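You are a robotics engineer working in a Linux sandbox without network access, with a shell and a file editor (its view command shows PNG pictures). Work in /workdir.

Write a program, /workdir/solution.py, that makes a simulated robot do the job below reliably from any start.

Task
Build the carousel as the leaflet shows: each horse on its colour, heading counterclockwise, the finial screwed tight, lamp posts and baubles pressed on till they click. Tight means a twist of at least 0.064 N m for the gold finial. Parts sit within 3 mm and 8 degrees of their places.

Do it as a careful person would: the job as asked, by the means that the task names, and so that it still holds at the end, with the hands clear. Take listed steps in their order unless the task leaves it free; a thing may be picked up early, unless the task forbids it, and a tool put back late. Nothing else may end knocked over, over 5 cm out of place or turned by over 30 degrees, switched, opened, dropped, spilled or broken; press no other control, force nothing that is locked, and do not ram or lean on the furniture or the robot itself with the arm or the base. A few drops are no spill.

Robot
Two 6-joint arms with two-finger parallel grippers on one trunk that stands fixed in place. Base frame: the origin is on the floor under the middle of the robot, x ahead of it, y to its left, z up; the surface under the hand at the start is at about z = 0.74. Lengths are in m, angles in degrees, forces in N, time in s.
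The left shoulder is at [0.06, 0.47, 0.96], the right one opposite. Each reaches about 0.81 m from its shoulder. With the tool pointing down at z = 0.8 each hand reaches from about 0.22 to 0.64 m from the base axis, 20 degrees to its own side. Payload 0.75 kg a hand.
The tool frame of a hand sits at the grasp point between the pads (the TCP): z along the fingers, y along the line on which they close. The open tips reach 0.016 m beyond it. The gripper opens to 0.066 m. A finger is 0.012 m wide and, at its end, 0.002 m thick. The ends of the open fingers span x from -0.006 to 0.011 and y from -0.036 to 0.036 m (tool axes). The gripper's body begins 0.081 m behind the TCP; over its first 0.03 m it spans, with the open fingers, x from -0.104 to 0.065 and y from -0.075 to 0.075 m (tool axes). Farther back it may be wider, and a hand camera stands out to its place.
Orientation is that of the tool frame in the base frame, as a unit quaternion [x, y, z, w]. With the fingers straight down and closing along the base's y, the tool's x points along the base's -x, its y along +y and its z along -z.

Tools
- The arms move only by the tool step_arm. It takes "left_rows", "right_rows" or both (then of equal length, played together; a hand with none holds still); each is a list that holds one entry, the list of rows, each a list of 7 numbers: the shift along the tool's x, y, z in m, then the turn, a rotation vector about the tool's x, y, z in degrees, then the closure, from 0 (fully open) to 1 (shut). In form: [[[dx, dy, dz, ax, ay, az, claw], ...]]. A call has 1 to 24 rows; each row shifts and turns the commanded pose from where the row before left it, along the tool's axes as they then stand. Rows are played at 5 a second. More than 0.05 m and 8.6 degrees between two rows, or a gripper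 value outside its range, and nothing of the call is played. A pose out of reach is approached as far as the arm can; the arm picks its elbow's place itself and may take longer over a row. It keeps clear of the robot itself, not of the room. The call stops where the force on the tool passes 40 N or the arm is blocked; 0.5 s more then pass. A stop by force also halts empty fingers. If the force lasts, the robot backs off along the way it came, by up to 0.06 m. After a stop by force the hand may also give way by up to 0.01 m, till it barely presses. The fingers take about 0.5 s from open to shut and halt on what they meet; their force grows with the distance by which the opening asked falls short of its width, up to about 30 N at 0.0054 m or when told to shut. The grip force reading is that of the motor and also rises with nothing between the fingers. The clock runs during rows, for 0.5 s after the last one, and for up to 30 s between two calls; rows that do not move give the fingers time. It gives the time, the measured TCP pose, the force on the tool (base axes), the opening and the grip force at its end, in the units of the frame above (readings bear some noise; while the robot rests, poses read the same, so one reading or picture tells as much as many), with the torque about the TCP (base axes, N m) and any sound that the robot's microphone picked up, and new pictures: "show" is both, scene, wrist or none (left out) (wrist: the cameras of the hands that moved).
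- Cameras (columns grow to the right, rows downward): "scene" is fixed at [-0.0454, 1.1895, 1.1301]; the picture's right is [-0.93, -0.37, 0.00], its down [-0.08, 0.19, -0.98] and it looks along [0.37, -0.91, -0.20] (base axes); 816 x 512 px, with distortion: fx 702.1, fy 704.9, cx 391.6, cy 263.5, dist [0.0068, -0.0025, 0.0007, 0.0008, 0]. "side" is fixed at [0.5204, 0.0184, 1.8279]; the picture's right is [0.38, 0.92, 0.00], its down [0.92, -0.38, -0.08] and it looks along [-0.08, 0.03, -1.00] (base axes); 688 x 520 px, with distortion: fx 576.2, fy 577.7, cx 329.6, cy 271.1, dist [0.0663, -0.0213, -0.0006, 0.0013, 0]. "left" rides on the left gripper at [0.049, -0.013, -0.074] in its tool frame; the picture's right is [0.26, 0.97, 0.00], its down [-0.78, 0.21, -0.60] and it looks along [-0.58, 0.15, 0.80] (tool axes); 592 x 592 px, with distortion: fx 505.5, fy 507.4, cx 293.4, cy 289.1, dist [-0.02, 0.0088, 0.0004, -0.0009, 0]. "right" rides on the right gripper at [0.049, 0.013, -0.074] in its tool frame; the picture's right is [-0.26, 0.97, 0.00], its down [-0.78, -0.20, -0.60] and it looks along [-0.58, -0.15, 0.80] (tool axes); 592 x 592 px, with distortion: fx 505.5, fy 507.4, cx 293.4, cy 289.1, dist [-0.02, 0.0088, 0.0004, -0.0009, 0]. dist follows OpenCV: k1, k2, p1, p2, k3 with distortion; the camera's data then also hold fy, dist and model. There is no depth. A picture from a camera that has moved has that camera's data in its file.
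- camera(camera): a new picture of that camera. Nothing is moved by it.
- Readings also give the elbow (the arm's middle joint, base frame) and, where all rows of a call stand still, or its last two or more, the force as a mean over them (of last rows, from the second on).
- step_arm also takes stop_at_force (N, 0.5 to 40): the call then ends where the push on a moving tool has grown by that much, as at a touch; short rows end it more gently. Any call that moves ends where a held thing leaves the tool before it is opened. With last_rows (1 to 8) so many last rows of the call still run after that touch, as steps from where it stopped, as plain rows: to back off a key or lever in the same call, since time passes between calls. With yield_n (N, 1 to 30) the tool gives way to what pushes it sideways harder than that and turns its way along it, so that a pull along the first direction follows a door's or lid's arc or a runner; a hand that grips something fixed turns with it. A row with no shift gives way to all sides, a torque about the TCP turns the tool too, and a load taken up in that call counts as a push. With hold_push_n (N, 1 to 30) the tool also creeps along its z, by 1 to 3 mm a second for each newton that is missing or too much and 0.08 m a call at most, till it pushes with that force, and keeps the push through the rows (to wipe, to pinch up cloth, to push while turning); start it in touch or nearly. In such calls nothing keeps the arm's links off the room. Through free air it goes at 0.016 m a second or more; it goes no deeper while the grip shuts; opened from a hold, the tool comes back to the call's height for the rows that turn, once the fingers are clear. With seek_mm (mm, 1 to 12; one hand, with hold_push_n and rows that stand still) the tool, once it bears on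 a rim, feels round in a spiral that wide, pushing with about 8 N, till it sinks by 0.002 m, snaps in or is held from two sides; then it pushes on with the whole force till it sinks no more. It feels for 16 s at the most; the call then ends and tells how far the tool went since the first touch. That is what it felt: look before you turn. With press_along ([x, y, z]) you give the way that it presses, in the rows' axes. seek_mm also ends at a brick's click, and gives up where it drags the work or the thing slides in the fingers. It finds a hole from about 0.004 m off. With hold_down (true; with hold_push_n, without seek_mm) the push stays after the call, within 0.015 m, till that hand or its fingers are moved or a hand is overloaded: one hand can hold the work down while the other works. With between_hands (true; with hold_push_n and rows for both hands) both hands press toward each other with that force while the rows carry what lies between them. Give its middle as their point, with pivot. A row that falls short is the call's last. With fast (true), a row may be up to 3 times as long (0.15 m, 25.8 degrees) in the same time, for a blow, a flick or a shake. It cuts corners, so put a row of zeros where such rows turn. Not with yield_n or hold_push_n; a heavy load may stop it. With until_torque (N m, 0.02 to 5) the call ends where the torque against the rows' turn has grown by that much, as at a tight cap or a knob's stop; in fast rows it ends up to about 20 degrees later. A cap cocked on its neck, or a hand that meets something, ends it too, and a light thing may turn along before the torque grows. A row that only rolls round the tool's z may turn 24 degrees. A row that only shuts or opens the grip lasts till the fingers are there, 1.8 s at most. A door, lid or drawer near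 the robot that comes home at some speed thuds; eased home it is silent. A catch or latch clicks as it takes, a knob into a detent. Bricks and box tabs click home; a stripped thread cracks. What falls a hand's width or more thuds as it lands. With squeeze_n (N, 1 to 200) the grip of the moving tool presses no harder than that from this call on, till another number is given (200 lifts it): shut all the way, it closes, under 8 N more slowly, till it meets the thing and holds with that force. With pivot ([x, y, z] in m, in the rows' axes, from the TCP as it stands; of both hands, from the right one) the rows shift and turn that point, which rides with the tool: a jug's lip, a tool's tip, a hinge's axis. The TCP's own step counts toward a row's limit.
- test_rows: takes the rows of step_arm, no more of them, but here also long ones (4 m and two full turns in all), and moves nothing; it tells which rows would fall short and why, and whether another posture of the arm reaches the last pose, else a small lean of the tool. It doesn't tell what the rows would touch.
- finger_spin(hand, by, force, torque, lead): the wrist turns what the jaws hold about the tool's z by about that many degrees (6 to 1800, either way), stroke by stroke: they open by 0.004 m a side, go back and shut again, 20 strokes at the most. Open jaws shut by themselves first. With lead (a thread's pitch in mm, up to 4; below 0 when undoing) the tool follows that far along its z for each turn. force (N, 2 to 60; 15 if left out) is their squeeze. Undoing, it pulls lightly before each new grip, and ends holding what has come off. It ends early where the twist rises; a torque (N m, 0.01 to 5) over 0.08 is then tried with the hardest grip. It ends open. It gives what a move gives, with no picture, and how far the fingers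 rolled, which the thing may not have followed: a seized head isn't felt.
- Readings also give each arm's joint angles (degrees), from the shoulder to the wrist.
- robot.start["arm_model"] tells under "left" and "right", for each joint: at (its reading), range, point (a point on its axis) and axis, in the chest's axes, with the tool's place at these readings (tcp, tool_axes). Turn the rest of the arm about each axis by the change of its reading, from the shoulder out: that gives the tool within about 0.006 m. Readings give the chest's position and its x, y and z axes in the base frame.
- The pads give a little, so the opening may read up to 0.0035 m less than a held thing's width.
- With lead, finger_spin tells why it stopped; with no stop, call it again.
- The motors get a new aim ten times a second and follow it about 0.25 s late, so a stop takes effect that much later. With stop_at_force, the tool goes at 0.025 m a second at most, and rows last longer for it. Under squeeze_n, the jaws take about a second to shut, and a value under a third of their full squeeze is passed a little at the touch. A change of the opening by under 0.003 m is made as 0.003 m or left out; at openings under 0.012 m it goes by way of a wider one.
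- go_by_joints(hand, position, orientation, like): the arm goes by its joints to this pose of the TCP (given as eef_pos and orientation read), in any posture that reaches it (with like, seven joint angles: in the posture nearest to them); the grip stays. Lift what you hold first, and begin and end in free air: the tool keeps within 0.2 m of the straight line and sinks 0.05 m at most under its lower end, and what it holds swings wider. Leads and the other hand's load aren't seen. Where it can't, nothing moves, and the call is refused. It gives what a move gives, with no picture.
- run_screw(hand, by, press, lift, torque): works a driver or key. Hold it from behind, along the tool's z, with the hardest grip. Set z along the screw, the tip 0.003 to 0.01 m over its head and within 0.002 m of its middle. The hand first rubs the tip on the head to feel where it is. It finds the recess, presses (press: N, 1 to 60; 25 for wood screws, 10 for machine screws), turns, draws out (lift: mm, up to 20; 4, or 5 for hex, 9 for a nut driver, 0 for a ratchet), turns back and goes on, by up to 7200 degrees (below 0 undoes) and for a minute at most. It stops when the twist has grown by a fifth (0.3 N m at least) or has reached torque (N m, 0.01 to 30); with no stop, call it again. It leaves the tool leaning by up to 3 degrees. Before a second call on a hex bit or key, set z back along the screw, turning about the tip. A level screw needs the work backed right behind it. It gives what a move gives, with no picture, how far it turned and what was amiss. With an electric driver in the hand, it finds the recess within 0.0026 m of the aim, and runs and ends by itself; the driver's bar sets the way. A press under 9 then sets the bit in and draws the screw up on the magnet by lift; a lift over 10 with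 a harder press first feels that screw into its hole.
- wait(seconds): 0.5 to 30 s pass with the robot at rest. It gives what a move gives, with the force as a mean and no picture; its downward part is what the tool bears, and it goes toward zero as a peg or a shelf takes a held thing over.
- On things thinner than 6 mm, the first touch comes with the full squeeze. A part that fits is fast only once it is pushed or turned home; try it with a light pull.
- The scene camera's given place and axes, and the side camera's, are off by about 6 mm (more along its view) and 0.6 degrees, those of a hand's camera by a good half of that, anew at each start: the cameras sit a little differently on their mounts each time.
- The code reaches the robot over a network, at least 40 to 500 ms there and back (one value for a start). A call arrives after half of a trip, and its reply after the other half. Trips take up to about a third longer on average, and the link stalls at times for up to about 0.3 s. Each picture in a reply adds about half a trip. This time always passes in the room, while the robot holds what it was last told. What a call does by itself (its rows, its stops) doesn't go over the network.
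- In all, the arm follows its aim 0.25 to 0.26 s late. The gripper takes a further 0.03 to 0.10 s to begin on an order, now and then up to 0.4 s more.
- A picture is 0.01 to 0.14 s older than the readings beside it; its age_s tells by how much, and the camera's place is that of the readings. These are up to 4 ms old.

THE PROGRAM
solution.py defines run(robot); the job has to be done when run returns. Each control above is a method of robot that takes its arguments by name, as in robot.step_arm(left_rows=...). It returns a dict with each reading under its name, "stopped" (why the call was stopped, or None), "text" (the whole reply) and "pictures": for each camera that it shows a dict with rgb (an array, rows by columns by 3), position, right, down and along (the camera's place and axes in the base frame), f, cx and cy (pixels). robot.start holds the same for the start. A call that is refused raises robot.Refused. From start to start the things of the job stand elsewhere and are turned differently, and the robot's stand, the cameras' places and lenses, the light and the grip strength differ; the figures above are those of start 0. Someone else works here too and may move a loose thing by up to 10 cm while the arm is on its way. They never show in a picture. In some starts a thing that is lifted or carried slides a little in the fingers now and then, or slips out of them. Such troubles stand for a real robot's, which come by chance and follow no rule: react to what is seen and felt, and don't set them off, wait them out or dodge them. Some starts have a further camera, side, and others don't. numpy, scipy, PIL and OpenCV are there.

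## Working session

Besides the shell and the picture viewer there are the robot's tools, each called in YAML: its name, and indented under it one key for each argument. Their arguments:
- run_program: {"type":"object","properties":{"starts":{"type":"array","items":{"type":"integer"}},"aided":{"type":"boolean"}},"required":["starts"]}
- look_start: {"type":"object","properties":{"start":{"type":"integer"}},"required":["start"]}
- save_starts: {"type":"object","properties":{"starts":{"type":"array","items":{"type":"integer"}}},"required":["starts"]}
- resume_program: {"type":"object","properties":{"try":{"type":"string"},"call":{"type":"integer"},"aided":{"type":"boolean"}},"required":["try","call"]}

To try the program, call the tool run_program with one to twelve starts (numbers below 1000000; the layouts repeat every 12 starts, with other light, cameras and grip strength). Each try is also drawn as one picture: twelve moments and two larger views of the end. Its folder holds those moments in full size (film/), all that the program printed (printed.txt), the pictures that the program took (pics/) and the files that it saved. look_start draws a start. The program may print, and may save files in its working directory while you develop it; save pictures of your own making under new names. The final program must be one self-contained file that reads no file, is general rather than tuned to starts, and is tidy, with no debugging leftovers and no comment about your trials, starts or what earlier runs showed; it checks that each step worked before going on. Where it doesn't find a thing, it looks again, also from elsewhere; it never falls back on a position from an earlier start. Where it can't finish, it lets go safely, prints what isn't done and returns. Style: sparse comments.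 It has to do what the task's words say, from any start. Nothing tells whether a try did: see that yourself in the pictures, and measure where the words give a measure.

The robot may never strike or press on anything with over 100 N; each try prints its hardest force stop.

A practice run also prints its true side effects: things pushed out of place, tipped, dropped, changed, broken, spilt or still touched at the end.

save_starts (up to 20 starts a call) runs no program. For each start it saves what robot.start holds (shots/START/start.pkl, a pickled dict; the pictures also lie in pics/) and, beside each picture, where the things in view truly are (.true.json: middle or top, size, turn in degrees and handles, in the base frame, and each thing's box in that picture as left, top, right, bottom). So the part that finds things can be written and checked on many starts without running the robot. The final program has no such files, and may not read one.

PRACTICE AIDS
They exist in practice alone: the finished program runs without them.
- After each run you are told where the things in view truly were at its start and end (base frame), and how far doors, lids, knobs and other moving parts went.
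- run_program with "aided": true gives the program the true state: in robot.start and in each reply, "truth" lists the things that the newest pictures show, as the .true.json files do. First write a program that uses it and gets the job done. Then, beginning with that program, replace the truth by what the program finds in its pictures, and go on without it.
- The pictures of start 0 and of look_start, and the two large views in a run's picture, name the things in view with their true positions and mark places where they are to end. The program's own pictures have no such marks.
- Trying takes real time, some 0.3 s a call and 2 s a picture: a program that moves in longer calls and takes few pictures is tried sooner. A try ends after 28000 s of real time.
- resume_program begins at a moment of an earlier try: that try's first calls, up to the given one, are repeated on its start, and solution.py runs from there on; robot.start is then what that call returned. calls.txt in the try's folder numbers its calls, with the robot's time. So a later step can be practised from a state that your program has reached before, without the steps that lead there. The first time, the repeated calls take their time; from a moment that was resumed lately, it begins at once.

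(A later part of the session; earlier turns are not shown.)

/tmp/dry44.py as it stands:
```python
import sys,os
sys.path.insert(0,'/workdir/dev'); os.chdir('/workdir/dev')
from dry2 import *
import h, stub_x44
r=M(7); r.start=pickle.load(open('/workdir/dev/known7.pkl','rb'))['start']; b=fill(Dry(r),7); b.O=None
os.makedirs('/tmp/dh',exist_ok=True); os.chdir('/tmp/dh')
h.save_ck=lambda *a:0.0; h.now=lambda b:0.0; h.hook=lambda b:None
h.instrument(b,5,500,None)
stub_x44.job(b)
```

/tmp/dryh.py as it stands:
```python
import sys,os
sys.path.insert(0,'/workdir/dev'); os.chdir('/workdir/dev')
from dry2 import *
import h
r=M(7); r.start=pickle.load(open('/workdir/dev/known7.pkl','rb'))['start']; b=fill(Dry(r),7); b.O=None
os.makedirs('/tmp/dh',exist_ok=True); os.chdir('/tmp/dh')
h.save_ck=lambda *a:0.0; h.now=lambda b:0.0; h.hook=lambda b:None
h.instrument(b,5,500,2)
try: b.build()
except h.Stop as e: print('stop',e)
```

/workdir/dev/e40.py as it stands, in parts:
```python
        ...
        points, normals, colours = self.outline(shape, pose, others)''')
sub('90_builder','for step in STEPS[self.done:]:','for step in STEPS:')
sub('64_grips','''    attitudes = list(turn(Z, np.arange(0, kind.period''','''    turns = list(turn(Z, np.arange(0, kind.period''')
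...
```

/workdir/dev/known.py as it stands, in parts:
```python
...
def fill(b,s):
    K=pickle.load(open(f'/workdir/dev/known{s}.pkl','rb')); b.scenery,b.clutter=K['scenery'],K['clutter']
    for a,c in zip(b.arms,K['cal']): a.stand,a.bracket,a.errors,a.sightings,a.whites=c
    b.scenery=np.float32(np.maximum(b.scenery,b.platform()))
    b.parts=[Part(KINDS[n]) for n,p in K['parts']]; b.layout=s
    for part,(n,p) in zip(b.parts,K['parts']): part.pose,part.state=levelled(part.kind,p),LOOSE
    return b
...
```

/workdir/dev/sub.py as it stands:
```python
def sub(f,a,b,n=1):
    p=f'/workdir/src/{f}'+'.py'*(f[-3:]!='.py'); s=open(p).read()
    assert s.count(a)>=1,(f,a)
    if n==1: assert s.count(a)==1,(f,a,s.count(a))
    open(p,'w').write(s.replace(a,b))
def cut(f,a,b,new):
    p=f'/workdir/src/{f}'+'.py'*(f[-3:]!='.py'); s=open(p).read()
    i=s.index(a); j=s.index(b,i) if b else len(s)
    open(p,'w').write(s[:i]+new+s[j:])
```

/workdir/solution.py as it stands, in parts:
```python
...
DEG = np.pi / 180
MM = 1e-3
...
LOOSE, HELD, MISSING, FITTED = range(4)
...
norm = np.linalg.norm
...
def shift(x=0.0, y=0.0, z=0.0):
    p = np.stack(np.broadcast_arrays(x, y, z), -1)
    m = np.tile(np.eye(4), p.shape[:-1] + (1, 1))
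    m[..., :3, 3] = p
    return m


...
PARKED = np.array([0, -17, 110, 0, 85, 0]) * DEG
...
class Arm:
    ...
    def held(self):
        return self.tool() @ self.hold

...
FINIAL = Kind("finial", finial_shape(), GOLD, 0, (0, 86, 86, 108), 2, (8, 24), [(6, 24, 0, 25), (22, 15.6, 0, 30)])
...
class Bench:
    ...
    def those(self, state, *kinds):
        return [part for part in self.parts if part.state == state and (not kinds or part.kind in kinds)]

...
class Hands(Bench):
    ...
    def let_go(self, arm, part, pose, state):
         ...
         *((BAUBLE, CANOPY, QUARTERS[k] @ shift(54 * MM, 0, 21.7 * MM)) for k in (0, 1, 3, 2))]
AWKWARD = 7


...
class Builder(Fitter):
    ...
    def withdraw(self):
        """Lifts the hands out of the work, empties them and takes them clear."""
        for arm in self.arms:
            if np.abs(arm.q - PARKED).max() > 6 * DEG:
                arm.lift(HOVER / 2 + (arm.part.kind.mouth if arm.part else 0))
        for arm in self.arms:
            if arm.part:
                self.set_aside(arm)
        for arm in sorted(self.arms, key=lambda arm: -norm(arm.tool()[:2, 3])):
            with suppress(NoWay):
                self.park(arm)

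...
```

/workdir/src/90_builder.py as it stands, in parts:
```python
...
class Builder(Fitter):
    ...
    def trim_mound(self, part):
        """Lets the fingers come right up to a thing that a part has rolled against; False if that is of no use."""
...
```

```bash
cd /workdir/dev && sed -i "s/b.scenery,b.clutter=K\['scenery'\],K\['clutter'\]/b.scenery,b.clutter=K['scenery'],K['clutter']>0/" known.py && python3 /tmp/dry44.py 2>&1 | grep -v "sight\|line_up\|feel" | cut -c1-140 | tail -32
```

```text
# view_of -> upper
# inspect -> (0.0,0.0,0.0) [0. 0. 0.]
# step 0 canopy ck=0.0 cpu8 wall7 mem190
# grasp canopy (-78.2,207.1,-14.6) l az 46 lean 25 roll 0 camover op41
# peck -> True (-0.1,-0.1,49.5)
# sink -> True (-1.2,0.8,-5.1)
# view_of -> canopy
# inspect -> (0.0,0.0,0.0) [0. 0. 0.]
# grasp finial (27.0,373.5,-40.8) l az 131 lean 33 roll -7 camunder op35
# peck -> True (0.0,-0.0,-0.8)
# X peck 1 in 1 
# X turn 0 CAUGHT 0 rise 6.1 
# peck -> True (-0.0,-0.1,-0.8)
# X peck 1 in 1 
# X turn 4 CAUGHT 0 rise 5.8 
# peck -> True (0.1,0.1,-0.8)
# X peck 1 in 1 
# X turn 0 CAUGHT 0 rise 6.1 
# peck -> True (-0.1,0.1,-0.8)
# X peck 1 in 1 
# X turn 12 CAUGHT 0 rise 6.1 
# peck -> True (0.0,0.0,-0.8)
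# X peck 1 in 1 
# X turn 0 CAUGHT 0 rise 6.1 
# peck -> True (0.0,-0.0,-0.8)
# X peck 1 in 1 
# X turn 2 CAUGHT 0 rise 6.0 
# peck -> True (-0.1,-0.1,-0.8)
# sink -> True (-0.2,0.3,-1.2)
# view_of -> finial
# inspect -> (0.0,0.0,0.0) [0. 0. 0.]
# X end 
```

```bash
cd /workdir && cp -r src src_bak21 && cp dev/stub_x44.py solution.py && df -h . | tail -1
```

```text
/dev/vda        252G   39G   44G  47% /
```

run_program:
  starts: [216,217,219,220,222,226,227,229]
  aided: true

```text
start 216: the program ran to its end; ended at 553 s after 320 calls; force stops 0; side effects: none; picture: runs/044_start216/film.png
truly, at the start (base frame, m): pink horse middle [0.371, -0.019, 0.784], turned 127.0 degrees; teal horse middle [0.383, 0.048, 0.784], turned -172.0 degrees; purple horse middle [0.53, -0.045, 0.789], turned -90.0 degrees; white horse middle [0.31, -0.138, 0.784], turned 173.0 degrees; lower column middle [0.474, -0.33, 0.765], turned -93.0 degrees; upper column middle [0.53, -0.195, 0.797], turned -90.0 degrees; striped canopy middle [0.39, 0.314, 0.772], turned -11.0 degrees; lamp post middle [0.653, -0.068, 0.753], turned -6.0 degrees; lamp post middle [0.578, -0.094, 0.759], turned -20.0 degrees; lamp post middle [0.605, 0.199, 0.759], turned -74.0 degrees; lamp post middle [0.578, -0.155, 0.759], turned 57.0 degrees; gold finial middle [0.404, 0.19, 0.752], turned 78.0 degrees; purple bauble middle [0.572, 0.396, 0.76], turned 142.0 degrees; purple bauble middle [0.627, 0.343, 0.763], turned -90.0 degrees; purple bauble middle [0.629, 0.073, 0.76], turned -143.0 degrees; purple bauble middle [0.666, 0.113, 0.748], turned -91.0 degrees
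truly, at the end (base frame, m): pink horse middle [0.371, -0.019, 0.784], turned 127.0 degrees; teal horse middle [0.383, 0.048, 0.784], turned -172.0 degrees; purple horse middle [0.53, -0.044, 0.789], turned -90.0 degrees; white horse middle [0.31, -0.138, 0.784], turned 173.0 degrees; lower column middle [0.525, 0.1, 0.805], turned -92.0 degrees; upper column middle [0.525, 0.1, 0.872], turned -95.0 degrees; striped canopy middle [0.525, 0.1, 0.893], turned 105.0 degrees; lamp post middle [0.654, -0.068, 0.753], turned 1.0 degrees; lamp post middle [0.578, -0.093, 0.759], turned -20.0 degrees; lamp post middle [0.605, 0.199, 0.759], turned -74.0 degrees; lamp post middle [0.578, -0.155, 0.759], turned 57.0 degrees; gold finial middle [0.525, 0.1, 0.939], turned 80.0 degrees; purple bauble middle [0.572, 0.396, 0.76], turned 142.0 degrees; purple bauble middle [0.535, 0.333, 0.763], turned -7.0 degrees; purple bauble middle [0.629, 0.073, 0.76], turned -143.0 degrees; purple bauble middle [0.666, 0.113, 0.748], turned -91.0 degrees
done 0 t552 ok

start 217: the program ran to its end; ended at 566 s after 354 calls; force stops 1, the hardest at 40 N; side effects: canopy is still touched; finial is still touched; picture: runs/044_start217/film.png
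truly, at the start (base frame, m): pink horse middle [0.318, -0.239, 0.784], turned -108.0 degrees; teal horse middle [0.355, -0.107, 0.784], turned 8.0 degrees; purple horse middle [0.53, -0.245, 0.789], turned -90.0 degrees; white horse middle [0.325, -0.159, 0.784], turned -109.0 degrees; lower column middle [0.462, -0.452, 0.765], turned -54.0 degrees; upper column middle [0.355, -0.412, 0.757], turned -67.0 degrees; striped canopy middle [0.427, 0.092, 0.775], turned 3.0 degrees; lamp post middle [0.629, -0.318, 0.759], turned -18.0 degrees; lamp post middle [0.676, -0.306, 0.747], turned 38.0 degrees; lamp post middle [0.642, -0.192, 0.759], turned 58.0 degrees; lamp post middle [0.606, -0.402, 0.759], turned -65.0 degrees; gold finial middle [0.498, 0.212, 0.764], turned -125.0 degrees; purple bauble middle [0.565, 0.167, 0.76], turned 21.0 degrees; purple bauble middle [0.629, 0.172, 0.76], turned 72.0 degrees; purple bauble middle [0.638, -0.081, 0.76], turned -20.0 degrees; purple bauble middle [0.602, 0.09, 0.76], turned -58.0 degrees
truly, at the end (base frame, m): pink horse middle [0.318, -0.239, 0.784], turned -108.0 degrees; teal horse middle [0.355, -0.107, 0.784], turned 8.0 degrees; purple horse middle [0.53, -0.244, 0.789], turned -90.0 degrees; white horse middle [0.325, -0.159, 0.784], turned -109.0 degrees; lower column middle [0.526, -0.1, 0.805], turned -175.0 degrees; upper column middle [0.587, 0.291, 0.784], turned -2.0 degrees; striped canopy middle [0.57, 0.292, 0.804], turned 51.0 degrees; lamp post middle [0.629, -0.318, 0.759], turned -18.0 degrees; lamp post middle [0.676, -0.306, 0.747], turned 38.0 degrees; lamp post middle [0.642, -0.192, 0.759], turned 58.0 degrees; lamp post middle [0.606, -0.402, 0.759], turned -65.0 degrees;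 gold finial middle [0.543, 0.293, 0.835], turned 12.0 degrees; purple bauble middle [0.565, 0.167, 0.76], turned 21.0 degrees; purple bauble middle [0.629, 0.172, 0.76], turned 72.0 degrees; purple bauble middle [0.638, -0.081, 0.76], turned -19.0 degrees; purple bauble middle [0.302, 0.051, 0.748], turned 164.0 degrees
done 0 t566 END the left arm was stopped

start 219: the program ran to its end; ended at 804 s after 430 calls; force stops 0; side effects: finial is still touched; picture: runs/044_start219/film.png
truly, at the start (base frame, m): pink horse middle [0.465, -0.33, 0.789], turned -90.0 degrees; teal horse middle [0.367, -0.179, 0.784], turned -165.0 degrees; purple horse middle [0.357, -0.128, 0.784], turned -171.0 degrees; white horse middle [0.53, -0.33, 0.789], turned -90.0 degrees; lower column middle [0.448, -0.455, 0.765], turned 107.0 degrees; upper column middle [0.329, -0.313, 0.792], turned -138.0 degrees; striped canopy middle [0.468, 0.081, 0.775], turned 105.0 degrees; lamp post middle [0.664, -0.267, 0.747], turned -12.0 degrees; lamp post middle [0.636, -0.108, 0.759], turned 29.0 degrees; lamp post middle [0.642, -0.144, 0.757], turned 25.0 degrees; lamp post middle [0.653, -0.39, 0.755], turned -14.0 degrees; gold finial middle [0.536, 0.221, 0.764], turned -2.0 degrees; purple bauble middle [0.569, 0.195, 0.76], turned -167.0 degrees; purple bauble middle [0.627, 0.184, 0.76], turned -134.0 degrees; purple bauble middle [0.593, 0.114, 0.76], turned -75.0 degrees; purple bauble middle [0.59, -0.201, 0.76], turned -106.0 degrees
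truly, at the end (base frame, m): pink horse middle [0.465, -0.33, 0.789], turned -90.0 degrees; teal horse middle [0.367, -0.179, 0.784], turned -165.0 degrees; purple horse middle [0.357, -0.128, 0.784], turned -171.0 degrees; white horse middle [0.53, -0.33, 0.789], turned -90.0 degrees; lower column middle [0.524, -0.098, 0.805], turned 8.0 degrees; upper column middle [0.524, -0.098, 0.872], turned 100.0 degrees; striped canopy middle [0.524, -0.098, 0.893], turned 117.0 degrees; lamp post middle [0.664, -0.267, 0.747], turned -12.0 degrees; lamp post middle [0.636, -0.108, 0.759], turned 29.0 degrees; lamp post middle [0.642, -0.143, 0.757], turned 51.0 degrees; lamp post middle [0.321, 0.061, 0.747], turned -89.0 degrees; gold finial middle [0.521, -0.09, 0.941], turned -158.0 degrees; purple bauble middle [0.569, 0.195, 0.76], turned -167.0 degrees; purple bauble middle [0.627, 0.184, 0.76], turned -134.0 degrees; purple bauble middle [0.593, 0.114, 0.76], turned -75.0 degrees; purple bauble middle [0.59, -0.201, 0.76], turned -106.0 degrees
done 0 t804 END the left hand falls short

start 220: the program ran to its end; ended at 584 s after 322 calls; force stops 1, the hardest at 40 N; side effects: canopy is still touched; finial is still touched; picture: runs/044_start220/film.png
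truly, at the start (base frame, m): pink horse middle [0.403, -0.268, 0.784], turned 68.0 degrees; teal horse middle [0.465, -0.145, 0.789], turned -90.0 degrees; purple horse middle [0.53, -0.145, 0.789], turned -90.0 degrees; white horse middle [0.53, -0.23, 0.789], turned -90.0 degrees; lower column middle [0.329, -0.373, 0.765], turned -146.0 degrees; upper column middle [0.341, -0.063, 0.792], turned 151.0 degrees; striped canopy middle [0.51, 0.18, 0.775], turned -90.0 degrees; lamp post middle [0.656, -0.185, 0.753], turned -60.0 degrees; lamp post middle [0.625, -0.068, 0.759], turned -22.0 degrees; lamp post middle [0.64, -0.222, 0.759], turned -74.0 degrees; lamp post middle [0.615, -0.302, 0.759], turned -3.0 degrees; gold finial middle [0.475, 0.308, 0.764], turned -32.0 degrees; purple bauble middle [0.611, 0.281, 0.76], turned 17.0 degrees; purple bauble middle [0.564, 0.297, 0.76], turned 66.0 degrees; purple bauble middle [0.682, 0.232, 0.748], turned 82.0 degrees; purple bauble middle [0.637, 0.094, 0.76], turned -37.0 degrees
truly, at the end (base frame, m): pink horse middle [0.403, -0.268, 0.784], turned 68.0 degrees; teal horse middle [0.465, -0.144, 0.789], turned -90.0 degrees; purple horse middle [0.53, -0.144, 0.789], turned -90.0 degrees; white horse middle [0.53, -0.229, 0.789], turned -90.0 degrees; lower column middle [0.525, 0.0, 0.805], turned 0.0 degrees; upper column middle [0.486, 0.177, 0.797], turned -5.0 degrees; striped canopy middle [0.497, 0.191, 0.817], turned 118.0 degrees; lamp post middle [0.655, -0.185, 0.753], turned -85.0 degrees; lamp post middle [0.625, -0.068, 0.759], turned -22.0 degrees; lamp post middle [0.64, -0.222, 0.759], turned -74.0 degrees; lamp post middle [0.615, -0.302, 0.759], turned -3.0 degrees; gold finial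 middle [0.514, 0.212, 0.847], turned -148.0 degrees; purple bauble middle [0.611, 0.281, 0.76], turned 17.0 degrees; purple bauble middle [0.354, 0.09, 0.751], turned 30.0 degrees; purple bauble middle [0.682, 0.232, 0.748], turned 82.0 degrees; purple bauble middle [0.637, 0.094, 0.76], turned -37.0 degrees
done 0 t584 END the left arm was stopped

start 222: the program ran to its end; ended at 658 s after 386 calls; force stops 0; side effects: none; picture: runs/044_start222/film.png
truly, at the start (base frame, m): pink horse middle [0.357, -0.256, 0.784], turned -129.0 degrees; teal horse middle [0.353, -0.022, 0.784], turned 3.0 degrees; purple horse middle [0.405, -0.149, 0.784], turned -46.0 degrees; white horse middle [0.343, -0.086, 0.784], turned -165.0 degrees; lower column middle [0.451, -0.403, 0.765], turned 129.0 degrees; upper column middle [0.53, -0.295, 0.797], turned -90.0 degrees; striped canopy middle [0.396, 0.218, 0.772], turned -94.0 degrees; lamp post middle [0.644, 0.066, 0.759], turned -47.0 degrees; lamp post middle [0.592, -0.216, 0.759], turned -76.0 degrees; lamp post middle [0.559, -0.217, 0.759], turned -43.0 degrees; lamp post middle [0.635, -0.3, 0.759], turned -29.0 degrees; gold finial middle [0.509, 0.359, 0.752], turned -173.0 degrees; purple bauble middle [0.627, 0.295, 0.763], turned -90.0 degrees; purple bauble middle [0.591, 0.278, 0.76], turned -4.0 degrees; purple bauble middle [0.662, 0.105, 0.748], turned 35.0 degrees; purple bauble middle [0.623, -0.149, 0.76], turned 114.0 degrees
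truly, at the end (base frame, m): pink horse middle [0.357, -0.256, 0.784], turned -129.0 degrees; teal horse middle [0.353, -0.022, 0.784], turned 3.0 degrees; purple horse middle [0.405, -0.149, 0.784], turned -46.0 degrees; white horse middle [0.343, -0.086, 0.784], turned -165.0 degrees; lower column middle [0.525, 0.0, 0.805], turned 88.0 degrees; upper column middle [0.525, 0.0, 0.872], turned -3.0 degrees; striped canopy middle [0.525, 0.0, 0.893], turned 107.0 degrees; lamp post middle [0.644, 0.066, 0.759], turned -47.0 degrees; lamp post middle [0.592, -0.216, 0.759], turned -76.0 degrees; lamp post middle [0.281, -0.048, 0.747], turned -31.0 degrees; lamp post middle [0.635, -0.3, 0.759], turned -29.0 degrees; gold finial middle [0.525, 0.0, 0.939], turned 108.0 degrees; purple bauble middle [0.627, 0.295, 0.763], turned -90.0 degrees; purple bauble middle [0.591, 0.278, 0.76], turned -4.0 degrees; purple bauble middle [0.662, 0.105, 0.748], turned 35.0 degrees; purple bauble middle [0.623, -0.149, 0.76], turned 114.0 degrees
done 0 t658 ok

start 226: the program ran to its end; ended at 534 s after 322 calls; force stops 1, the hardest at 42 N; side effects: canopy is still touched; finial is still touched; picture: runs/044_start226/film.png
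truly, at the start (base frame, m): pink horse middle [0.465, -0.33, 0.789], turned -90.0 degrees; teal horse middle [0.353, -0.358, 0.784], turned -132.0 degrees; purple horse middle [0.53, -0.245, 0.789], turned -90.0 degrees; white horse middle [0.409, -0.142, 0.784], turned -89.0 degrees; lower column middle [0.335, -0.426, 0.765], turned 145.0 degrees; upper column middle [0.33, -0.144, 0.792], turned -158.0 degrees; striped canopy middle [0.51, 0.08, 0.775], turned -90.0 degrees; lamp post middle [0.645, -0.139, 0.759], turned -38.0 degrees; lamp post middle [0.635, -0.051, 0.759], turned 67.0 degrees; lamp post middle [0.597, -0.205, 0.759], turned -11.0 degrees; lamp post middle [0.625, -0.373, 0.759], turned -20.0 degrees; gold finial middle [0.462, 0.202, 0.764], turned 78.0 degrees; purple bauble middle [0.598, 0.19, 0.76], turned -122.0 degrees; purple bauble middle [0.612, 0.152, 0.76], turned -23.0 degrees; purple bauble middle [0.677, 0.144, 0.748], turned -25.0 degrees; purple bauble middle [0.674, -0.213, 0.748], turned 178.0 degrees
truly, at the end (base frame, m): pink horse middle [0.465, -0.329, 0.789], turned -90.0 degrees; teal horse middle [0.353, -0.358, 0.784], turned -132.0 degrees; purple horse middle [0.53, -0.244, 0.789], turned -90.0 degrees; white horse middle [0.409, -0.142, 0.784], turned -89.0 degrees; lower column middle [0.525, -0.1, 0.805], turned -1.0 degrees; upper column middle [0.576, 0.287, 0.784], turned -94.0 degrees; striped canopy middle [0.559, 0.288, 0.803], turned -94.0 degrees; lamp post middle [0.645, -0.139, 0.759], turned -38.0 degrees; lamp post middle [0.635, -0.051, 0.759], turned 67.0 degrees; lamp post middle [0.597, -0.205, 0.759], turned -11.0 degrees; lamp post middle [0.625, -0.373, 0.759], turned -20.0 degrees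; gold finial middle [0.532, 0.291, 0.835], turned 5.0 degrees; purple bauble middle [0.598, 0.19, 0.76], turned -122.0 degrees; purple bauble middle [0.315, 0.067, 0.748], turned -106.0 degrees; purple bauble middle [0.677, 0.144, 0.748], turned -25.0 degrees; purple bauble middle [0.674, -0.213, 0.748], turned 178.0 degrees
done 0 t534 END the left arm was stopped

start 227: the program ran to its end; ended at 719 s after 378 calls; force stops 0; side effects: none; picture: runs/044_start227/film.png
truly, at the start (base frame, m): pink horse middle [0.465, -0.33, 0.789], turned -90.0 degrees; teal horse middle [0.405, -0.218, 0.784], turned -37.0 degrees; purple horse middle [0.365, -0.373, 0.784], turned -63.0 degrees; white horse middle [0.53, -0.33, 0.789], turned -90.0 degrees; lower column middle [0.472, -0.478, 0.765], turned -68.0 degrees; upper column middle [0.338, -0.098, 0.757], turned -109.0 degrees; striped canopy middle [0.51, 0.08, 0.775], turned -90.0 degrees; lamp post middle [0.571, -0.21, 0.759], turned -52.0 degrees; lamp post middle [0.569, -0.243, 0.759], turned 79.0 degrees; lamp post middle [0.612, -0.221, 0.759], turned 12.0 degrees; lamp post middle [0.608, -0.394, 0.759], turned -60.0 degrees; gold finial middle [0.547, 0.258, 0.757], turned 91.0 degrees; purple bauble middle [0.606, 0.209, 0.76], turned -130.0 degrees; purple bauble middle [0.612, 0.151, 0.76], turned -35.0 degrees; purple bauble middle [0.639, -0.063, 0.76], turned -92.0 degrees; purple bauble middle [0.641, -0.14, 0.76], turned 56.0 degrees
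truly, at the end (base frame, m): pink horse middle [0.465, -0.329, 0.789], turned -90.0 degrees; teal horse middle [0.405, -0.218, 0.784], turned -37.0 degrees; purple horse middle [0.365, -0.373, 0.784], turned -63.0 degrees; white horse middle [0.53, -0.329, 0.789], turned -90.0 degrees; lower column middle [0.524, -0.099, 0.805], turned -175.0 degrees; upper column middle [0.524, -0.099, 0.872], turned 98.0 degrees; striped canopy middle [0.524, -0.098, 0.893], turned -157.0 degrees; lamp post middle [0.306, 0.0, 0.747], turned -152.0 degrees; lamp post middle [0.569, -0.243, 0.759], turned 79.0 degrees; lamp post middle [0.612, -0.221, 0.759], turned 12.0 degrees; lamp post middle [0.608, -0.394, 0.759], turned -60.0 degrees; gold finial middle [0.524, -0.099, 0.939], turned 85.0 degrees; purple bauble middle [0.606, 0.209, 0.76], turned -129.0 degrees; purple bauble middle [0.612, 0.151, 0.76], turned -35.0 degrees; purple bauble middle [0.639, -0.063, 0.76], turned -92.0 degrees; purple bauble middle [0.641, -0.14, 0.76], turned 56.0 degrees
done 0 t719 ok

start 229: the program ran to its end; ended at 539 s after 324 calls; force stops 1, the hardest at 40 N; side effects: canopy is still touched; finial is still touched; picture: runs/044_start229/film.png
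truly, at the start (base frame, m): pink horse middle [0.318, -0.239, 0.784], turned -108.0 degrees; teal horse middle [0.355, -0.107, 0.784], turned 8.0 degrees; purple horse middle [0.53, -0.245, 0.789], turned -90.0 degrees; white horse middle [0.325, -0.159, 0.784], turned -109.0 degrees; lower column middle [0.462, -0.452, 0.765], turned -54.0 degrees; upper column middle [0.355, -0.412, 0.757], turned -67.0 degrees; striped canopy middle [0.427, 0.092, 0.775], turned 3.0 degrees; lamp post middle [0.629, -0.318, 0.759], turned -18.0 degrees; lamp post middle [0.676, -0.306, 0.747], turned 38.0 degrees; lamp post middle [0.642, -0.192, 0.759], turned 58.0 degrees; lamp post middle [0.606, -0.402, 0.759], turned -65.0 degrees; gold finial middle [0.498, 0.212, 0.764], turned -125.0 degrees; purple bauble middle [0.565, 0.167, 0.76], turned 21.0 degrees; purple bauble middle [0.629, 0.172, 0.76], turned 72.0 degrees; purple bauble middle [0.638, -0.081, 0.76], turned -20.0 degrees; purple bauble middle [0.602, 0.09, 0.76], turned -58.0 degrees
truly, at the end (base frame, m): pink horse middle [0.318, -0.239, 0.784], turned -108.0 degrees; teal horse middle [0.355, -0.107, 0.784], turned 8.0 degrees; purple horse middle [0.53, -0.245, 0.789], turned -90.0 degrees; white horse middle [0.325, -0.159, 0.784], turned -109.0 degrees; lower column middle [0.525, -0.1, 0.805], turned 179.0 degrees; upper column middle [0.42, 0.082, 0.799], turned -33.0 degrees; striped canopy middle [0.398, 0.084, 0.813], turned -83.0 degrees; lamp post middle [0.629, -0.318, 0.759], turned -18.0 degrees; lamp post middle [0.676, -0.306, 0.747], turned 38.0 degrees; lamp post middle [0.642, -0.192, 0.759], turned 58.0 degrees; lamp post middle [0.606, -0.402, 0.759], turned -65.0 degrees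; gold finial middle [0.363, 0.088, 0.835], turned 11.0 degrees; purple bauble middle [0.565, 0.167, 0.76], turned 21.0 degrees; purple bauble middle [0.629, 0.172, 0.76], turned 72.0 degrees; purple bauble middle [0.638, -0.081, 0.76], turned -20.0 degrees; purple bauble middle [0.298, 0.052, 0.748], turned -114.0 degrees
done 0 t539 END the left arm was stopped
```

```bash
cd /workdir && cp solution_040.py solution.py; for s in 216 217 219 220 222 226 227 229; do echo "== $s"; grep -E " X |TROUBLE|STOPPED" runs/044_start$s/ev.txt | sed -E 's/ +/ /g; s/ @.* (\w+ \w+ \w+)$/ @\1/; s/stopped in row.*//; s/gold f/F/; s/stripe/C/; s/lower /L/' | cut -c1-130 | head -22; done
```

```text
== 216
 85 t172 X no place
 102 t205 TROUBLE the Lcolumn is not where it was @fetch grasp sight
 111 t218 TROUBLE the Lcolumn is not where it was @persist find sight
 247 t447 X peck 1 in 1 F(-1,0,150) t1 y65 C(0,0,103) t1 y91 L(0,0,15) t0 y-91
 253 t454 X turn 0 CAUGHT 1 rise 5.3 F(0,0,155) t1 y65 C(0,0,108) t1 y92 L(0,0,15) t0 y-91
 256 t457 X sunk 1 F(-1,-1,149) t1 y65 C(0,0,103) t1 y92 L(0,0,15) t0 y-91
 261 t462 X undone CAUGHT 0 rise 6.0 F(0,-1,156) t1 y80 C(0,0,103) t0 y104 L(0,0,15) t0 y-88
 272 t482 X peck 1 in 1 F(0,-1,150) t0 y81 C(0,-1,103) t0 y104 L(0,0,15) t0 y-88
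 279 t489 X turn 4 CAUGHT 1 rise 6.7 F(0,0,156) t1 y77 C(0,0,110) t1 y100 L(0,0,15) t1 y-91
 282 t492 X sunk 1 F(0,0,149) t0 y77 C(0,0,103) t0 y100 L(0,0,15) t0 y-90
 285 t496 X undone CAUGHT 0 rise 6.7 F(1,-2,156) t0 y90 C(-1,0,103) t0 y112 L(0,0,15) t0 y-87
 295 t514 X peck 1 in 1 F(0,0,149) t0 y90 C(0,0,103) t0 y112 L(0,0,15) t0 y-87
 297 t516 X turn 0 CAUGHT 0 rise 4.8 F(0,0,154) t1 y91 C(0,0,103) t0 y112 L(0,0,15) t0 y-88
 307 t534 X peck 1 in 1 F(-1,0,149) t0 y91 C(0,0,103) t0 y111 L(0,0,15) t0 y-88
 310 t538 X turn 12 CAUGHT 1 rise 6.3 F(0,0,155) t0 y79 C(0,0,109) t0 y104 L(0,0,15) t1 y-92
 313 t542 X sunk 1 F(0,0,149) t0 y79 C(0,0,103) t0 y105 L(0,0,15) t0 y-92
 320 t552 X end F(0,0,149) t0 y80 C(0,0,103) t0 y105 L(0,0,15) t0 y-92
== 217
 111 t200 TROUBLE the bauble is not where it was @persist find sight
 111 t200 X cost 0.0
 127 t230 X retrieved
 276 t467 X peck 1 in 1 F(0,0,149) t0 y96 C(1,0,103) t0 y2 L(0,0,15) t0 y180
 284 t475 X turn 0 CAUGHT 1 rise 5.2 F(1,0,155) t1 y97 C(1,1,108) t1 y2 L(0,1,15) t1 y180
 287 t478 X sunk 1 F(0,1,149) t0 y96 C(0,1,103) t0 y2 L(0,0,15) t0 y180
 294 t485 X undone CAUGHT 0 rise 8.5 F(2,1,158) t1 y110 C(1,0,103) t0 y12 L(1,0,15) t0 y-175
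 304 t501 X peck 1 in 1 F(1,-1,150) t0 y110 C(1,-1,103) t0 y11 L(0,0,15) t0 y-176
 313 t510 X turn 4 CAUGHT 1 rise 5.3 F(0,0,155) t1 y106 C(0,0,108) t1 y7 L(0,0,15) t1 y-179
 316 t514 X sunk 1 F(1,0,149) t0 y106 C(1,1,103) t0 y7 L(1,0,15) t0 y-180
 321 t519 X undone CAUGHT 0 rise 7.0 F(1,0,157) t1 y121 C(1,0,103) t0 y20 L(1,0,15) t0 y-175
 331 t536 X peck 1 in 1 F(1,1,150) t1 y122 C(0,1,103) t1 y19 L(0,0,15) t0 y-175
 343 t549 X turn 0 CAUGHT 1 rise 5.8 F(1,1,155) t0 y123 C(0,1,108) t0 y20 L(1,0,16) t1 y-175
 346 t552 X sunk 1 F(0,0,149) t0 y123 C(-1,0,103) t0 y19 L(0,0,15) t0 y-175
 346 t552 TROUBLE the left arm cannot follow that path @persist glide play
 354 t566 STOPPED land/n3 
 354 t566 TROUBLE the left arm was stopped @land play take_stock
== 219
 136 t279 TROUBLE the lamp post is not where it was @persist find sight
 136 t279 X cost 0.6
 153 t313 X retrieved
 312 t605 X peck 1 in 1 F(0,0,149) t0 y95 C(0,0,103) t0 y93 L(0,0,15) t0 y1
 314 t608 X turn 0 CAUGHT 1 rise 5.2 F(0,0,154) t0 y94 C(0,-1,108) t0 y93 L(0,0,15) t0 y1
 317 t612 X sunk 1 F(1,-1,149) t0 y95 C(1,-1,103) t0 y93 L(0,0,15) t0 y1
 322 t619 X undone CAUGHT 0 rise 9.0 F(0,1,158) t1 y107 C(1,0,103) t0 y102 L(1,0,15) t0 y4
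 333 t642 X peck 1 in 1 F(0,-1,150) t0 y107 C(0,-1,103) t0 y101 L(1,0,15) t0 y4
 342 t653 X turn 4 CAUGHT 1 rise 8.6 F(0,0,158) t1 y103 C(0,0,112) t1 y97 L(1,0,15) t0 y2
 345 t658 X sunk 1 F(0,0,149) t0 y103 C(0,0,103) t0 y97 L(0,0,15) t0 y2
 356 t673 X undone CAUGHT 0 rise 12.2 F(-16,-9,161) t3 y113 C(-1,-1,103) t0 y107 L(0,-1,15) t0 y5
 363 t685 TROUBLE the finial does not sit well in the hand @ persist line_up
 411 t772 X peck 1 in 1 F(0,0,149) t0 y-170 C(-1,-1,103) t0 y107 L(0,-1,15) t0 y4
 415 t777 X turn 0 CAUGHT 1 rise 5.2 F(0,0,154) t1 y-170 C(-1,-1,107) t1 y107 L(-1,-1,15) t1 y5
 418 t781 X sunk 1 F(0,-2,149) t1 y-170 C(0,-2,103) t1 y107 L(0,-1,15) t1 y5
 421 t785 X undone CAUGHT 0 rise 8.5 F(-5,5,157) t3 y-158 C(-2,1,103) t0 y117 L(-1,1,15) t0 y8
 430 t804 TROUBLE the left hand falls short @peck poise confirm
== 220
 83 t177 TROUBLE the left hand falls short @persist grasp confirm
 111 t224 TROUBLE the bauble is not where it was @persist find sight
 111 t224 X cost 1.1
 131 t260 X retrieved
 291 t539 X peck 0 in 0 F(-1,-3,151) t1 y121 C(1,-1,103) t0 y2 L(0,0,15) t0 y0
 293 t541 X turn 0 CAUGHT 0 rise 5.0 F(-2,-1,154) t1 y121 C(1,-1,103) t0 y2 L(0,0,15) t0 y0
 303 t558 X peck 1 in 1 F(-1,1,149) t1 y121 C(0,0,103) t1 y2 L(0,0,15) t0 y0
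 310 t566 X turn 4 CAUGHT 1 rise 6.5 F(0,1,155) t1 y117 C(0,2,109) t1 y1 L(-1,1,15) t2 y0
 313 t569 X sunk 1 F(0,0,149) t0 y116 C(1,0,103) t0 y0 L(0,0,15) t0 y0
 313 t569 TROUBLE the left arm cannot follow that path @persist glide play
 322 t584 STOPPED land/n3 
 322 t584 TROUBLE the left arm was stopped @land play take_stock
== 222
 138 t249 TROUBLE the lamp post is not where it was @persist find sight
 138 t249 X cost inf
 138 t249 X cost 3.4
 158 t286 X retrieved
 239 t427 TROUBLE the canopy is not where it was @fetch grasp sight
 247 t440 TROUBLE the canopy is not where it was @persist find sight
 305 t541 X peck 1 in 1 F(1,0,149) t0 y95 C(0,0,103) t0 y93 L(0,0,15) t0 y89
 309 t545 X turn 0 CAUGHT 1 rise 4.8 F(2,0,154) t1 y95 C(1,0,108) t1 y94 L(0,0,15) t0 y88
 312 t549 X sunk 1 F(1,-1,149) t0 y95 C(1,0,103) t0 y93 L(0,0,15) t0 y89
 321 t559 X undone CAUGHT 0 rise 11.9 F(1,-1,162) t2 y108 C(-1,0,103) t0 y103 L(0,0,15) t0 y93
 331 t578 X peck 1 in 1 F(-1,0,150) t0 y109 C(0,0,103) t0 y103 L(0,0,15) t0 y91
 336 t583 X turn 4 CAUGHT 1 rise 6.5 F(0,1,156) t0 y105 C(0,1,109) t0 y100 L(0,0,15) t1 y89
 339 t587 X sunk 1 F(0,1,149) t0 y105 C(0,0,103) t0 y100 L(0,0,15) t0 y88
 346 t595 X undone CAUGHT 0 rise 11.6 F(-1,1,161) t2 y119 C(0,0,103) t0 y112 L(0,0,15) t0 y93
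 356 t613 X peck 0 in 0 F(4,-3,151) t1 y119 C(1,-1,103) t1 y112 L(0,0,15) t0 y92
 358 t616 X turn 0 CAUGHT 0 rise 6.5 F(1,-1,156) t0 y119 C(0,0,103) t0 y112 L(0,0,15) t0 y92
 369 t636 X peck 1 in 1 F(1,-1,150) t1 y120 C(0,0,103) t1 y111 L(0,0,15) t0 y92
 374 t642 X turn 12 CAUGHT 1 rise 6.4 F(0,-1,156) t0 y107 C(0,-1,109) t0 y106 L(0,-1,15) t2 y89
 377 t645 X sunk 1 F(1,0,149) t0 y108 C(1,0,103) t0 y107 L(0,0,15) t0 y88
 386 t658 X end F(0,0,149) t0 y108 C(0,0,103) t0 y107 L(0,0,15) t0 y88
== 226
 102 t195 X cost 2.7
 119 t224 X retrieved
 127 t236 TROUBLE the Lcolumn is not where it was @set_in examine sight
 136 t249 TROUBLE the Lcolumn is not where it was @persist find sight
 274 t473 X peck 1 in 1 F(0,-1,150) t1 y111 C(0,0,103) t1 y-87 L(0,0,15) t0 y-1
 280 t479 X turn 0 CAUGHT 1 rise 4.6 F(-1,-1,154) t1 y111 C(-1,0,107) t1 y-88 L(0,0,15) t1 y-2
 283 t483 X sunk 1 F(1,-1,149) t0 y111 C(1,0,103) t0 y-87 L(0,0,15) t0 y-1
 290 t490 X undone CAUGHT 0 rise 9.9 F(0,0,159) t2 y125 C(0,0,103) t0 y-78 L(0,0,15) t0 y3
 301 t510 X peck 1 in 1 F(-1,0,150) t0 y125 C(0,0,103) t0 y-77 L(0,0,15) t0 y-1
 310 t519 X turn 4 CAUGHT 1 rise 6.2 F(-1,1,156) t1 y122 C(0,1,109) t1 y-80 L(0,1,15) t2 y-2
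 313 t522 X sunk 1 F(0,-1,149) t0 y122 C(0,-1,103) t0 y-80 L(0,0,15) t0 y-2
 313 t522 TROUBLE the left arm cannot follow that path @persist glide play
 322 t534 STOPPED land/n3 
 322 t534 TROUBLE the left arm was stopped @land play take_stock
== 227
 104 t221 X cost 1.7
 109 t232 TROUBLE the right hand falls short @move_aside grasp confirm
 112 t236 X cost 2.0
 130 t270 X retrieved
 287 t567 X peck 1 in 1 F(0,-2,150) t1 y71 C(0,-1,103) t1 y-178 L(0,0,15) t0 y180
 293 t575 X turn 0 CAUGHT 1 rise 7.8 F(1,0,157) t0 y71 C(2,0,111) t0 y-177 L(1,0,15) t2 y180
 296 t579 X sunk 1 F(0,0,149) t0 y71 C(0,0,103) t0 y-177 L(0,0,15) t0 y179
 301 t585 X undone CAUGHT 0 rise 8.7 F(0,-2,158) t2 y85 C(0,0,103) t0 y-168 L(0,0,15) t0 y-177
 310 t602 X peck 1 in 1 F(0,0,149) t0 y85 C(0,0,103) t0 y-167 L(0,0,15) t0 y-180
 313 t605 X turn 4 CAUGHT 1 rise 5.0 F(1,1,154) t0 y81 C(0,1,108) t0 y-169 L(0,1,15) t1 y179
 316 t610 X sunk 1 F(0,0,149) t0 y81 C(0,0,103) t0 y-169 L(0,0,15) t0 y179
 323 t619 X undone CAUGHT 0 rise 11.4 F(0,0,161) t2 y95 C(-1,1,103) t0 y-157 L(-1,1,15) t0 y-175
 334 t641 X peck 0 in 0 F(-2,5,151) t1 y95 C(-1,1,103) t0 y-157 L(-1,1,15) t0 y-175
 336 t644 X turn 0 CAUGHT 0 rise 6.2 F(-1,3,156) t0 y95 C(-1,1,103) t0 y-157 L(-1,1,15) t0 y-175
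 346 t666 X peck 0 in 0 F(-3,0,151) t1 y97 C(0,1,103) t0 y-157 L(-1,1,15) t0 y-175
 349 t670 X turn 12 CAUGHT 0 rise 6.9 F(-3,1,155) t1 y85 C(-1,2,103) t0 y-158 L(-1,1,15) t0 y-175
 359 t688 X peck 1 in 1 F(-1,1,149) t0 y85 C(-1,1,103) t0 y-157 L(-1,1,15) t0 y-175
 365 t696 X turn 0 CAUGHT 1 rise 6.9 F(-2,1,156) t1 y85 C(-2,1,109) t1 y-157 L(-1,1,15) t2 y-175
 368 t700 X sunk 1 F(-1,2,149) t0 y85 C(-1,2,103) t0 y-157 L(-1,1,15) t0 y-175
 378 t719 X end F(-1,1,149) t0 y85 C(-1,2,103) t0 y-157 L(-1,1,15) t0 y-175
== 229
 82 t163 TROUBLE the right hand falls short @persist grasp confirm
 112 t211 X cost inf
 112 t211 X cost 2.3
 129 t239 X retrieved
 285 t486 X peck 1 in 1 F(2,0,150) t1 y119 C(1,0,103) t1 y3 L(1,0,15) t1 y180
 287 t488 X turn 0 CAUGHT 1 rise 4.8 F(3,0,154) t1 y119 C(2,1,107) t1 y3 L(1,1,15) t2 y180
 290 t492 X sunk 1 F(3,1,149) t1 y119 C(2,2,103) t1 y3 L(1,0,15) t1 y180
 295 t497 X undone CAUGHT 0 rise 6.4 F(1,0,156) t1 y131 C(0,1,103) t0 y10 L(0,0,15) t0 y-177
 305 t515 X peck 1 in 1 F(-1,0,150) t0 y130 C(0,0,103) t0 y11 L(0,0,15) t0 y-179
 314 t524 X turn 4 CAUGHT 1 rise 5.1 F(-2,1,155) t0 y126 C(-2,1,108) t0 y7 L(-1,1,15) t3 y179
 317 t528 X sunk 1 F(-1,1,149) t1 y126 C(-1,1,103) t1 y8 L(0,0,15) t0 y179
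 317 t528 TROUBLE the left arm cannot follow that path @persist glide play
 324 t539 STOPPED land/n3 
 324 t539 TROUBLE the left arm was stopped @land play take_stock
```

```bash
cd /workdir/dev && python3 - <<'E'
from sub import *
sub('90_builder','''        """Lifts the hands out of the work, empties them and takes them clear."""
        for arm in self.arms:
            if np.abs(arm.q - PARKED).max() > 6 * DEG:
''','''        """Lifts the hands out of the work, empties them and takes them clear.

        A finial that may be on its thread is left there, as it would take the canopy along."""
        for arm in self.arms:
            if arm.part in self.those(HELD, FINIAL) and norm(arm.held()[:3, 3] - ROD_TOP) < 7 * MM:
                self.let_go(arm, arm.part, shift(*ROD_TOP), FITTED)
            elif np.abs(arm.q - PARKED).max() > 6 * DEG:
''')
sub('90_builder','AWKWARD = 7\n','ROD_TOP = np.array([0, 0, 134]) * MM\nAWKWARD = 7\n')
E
cat stub_full.py; (python3 dry2.py 1 > /tmp/a.txt 2>&1 & python3 dry2.py 4 > /tmp/b.txt 2>&1; wait); tail -n 2 /tmp/a.txt /tmp/b.txt | cut -c1-400; python3 /tmp/dryh.py | tail -1
cd ..; rm -rf src_bak22; cp -r src src_bak22; cp dev/stub_full.py solution.py; du -sh runs
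```

```text
import sys,os
sys.path.insert(0,'/workdir/dev')
from h import *
def run(robot):
    go(robot,cap=20,wall=9000)
==> /tmp/a.txt <==
1 done 16 cpu 77 sim 1538 calls 909 ba:l28 v ba:l40 _ RAKE(113,19) teho:r46 ->(104,52) ->(87,81) v ba:l45 v lapo:r7 _ lapo:r42 =46 P32 lapo:r0 _ lapo:r42 =46 P14 lapo:r40 ? ->(-154,8) lapo:r0 _ lapo:r14 =75 P14 lapo:r29 ? ->(-154,8) lapo:r0 _ lapo:r14 =75 P0 puho:r24 =25 whho:r24 =24 teho:r15 =14 piho:r14 =15 loco:r24 =25 upco:r35 =54 ca:r32 =32 fi:l32 =53 stroke142 ba:l21 =62 P32 ba:r24 =24 P24 b

==> /tmp/b.txt <==
   at step inspect view_of watch move_to_best move travel cross
4 done 16 cpu 69 sim 1402 calls 831 ba:l31 _ ba:l35 _ lapo:r0 _ lapo:l49 =39 P32 lapo:r14 _ lapo:r36 =54 P24 lapo:r29 =62 P14 lapo:r29 ? ->(-178,-153) lapo:r36 =54 P14 puho:r15 v puho:r40 =40 whho:r39 =40 teho:r24 =25 piho:r25 =25 loco:r33 =32 upco:r32 =32 ca:l39 =40 fi:l52 =32 stroke90 ba:l49 =33 P24 ba:l28 =53 P25 ba:l29 =53 P24 ba:l36 =46 P46 
stop until
38G	runs
```

```bash
cd /workdir && cat solution.py && diff -rq src src_bak22; wc -l src/*
```

```text
import sys,os
sys.path.insert(0,'/workdir/dev')
from h import *
def run(robot):
    go(robot,cap=20,wall=9000)
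   111 src/10_core.py
   184 src/20_shapes.py
   253 src/30_vision.py
   309 src/40_arm.py
   186 src/50_room.py
    39 src/60_deck.py
   232 src/62_parts.py
   193 src/64_grips.py
   105 src/66_raking.py
   248 src/70_bench.py
   179 src/80_hands.py
   302 src/85_fitting.py
   234 src/90_builder.py
  2575 total
```

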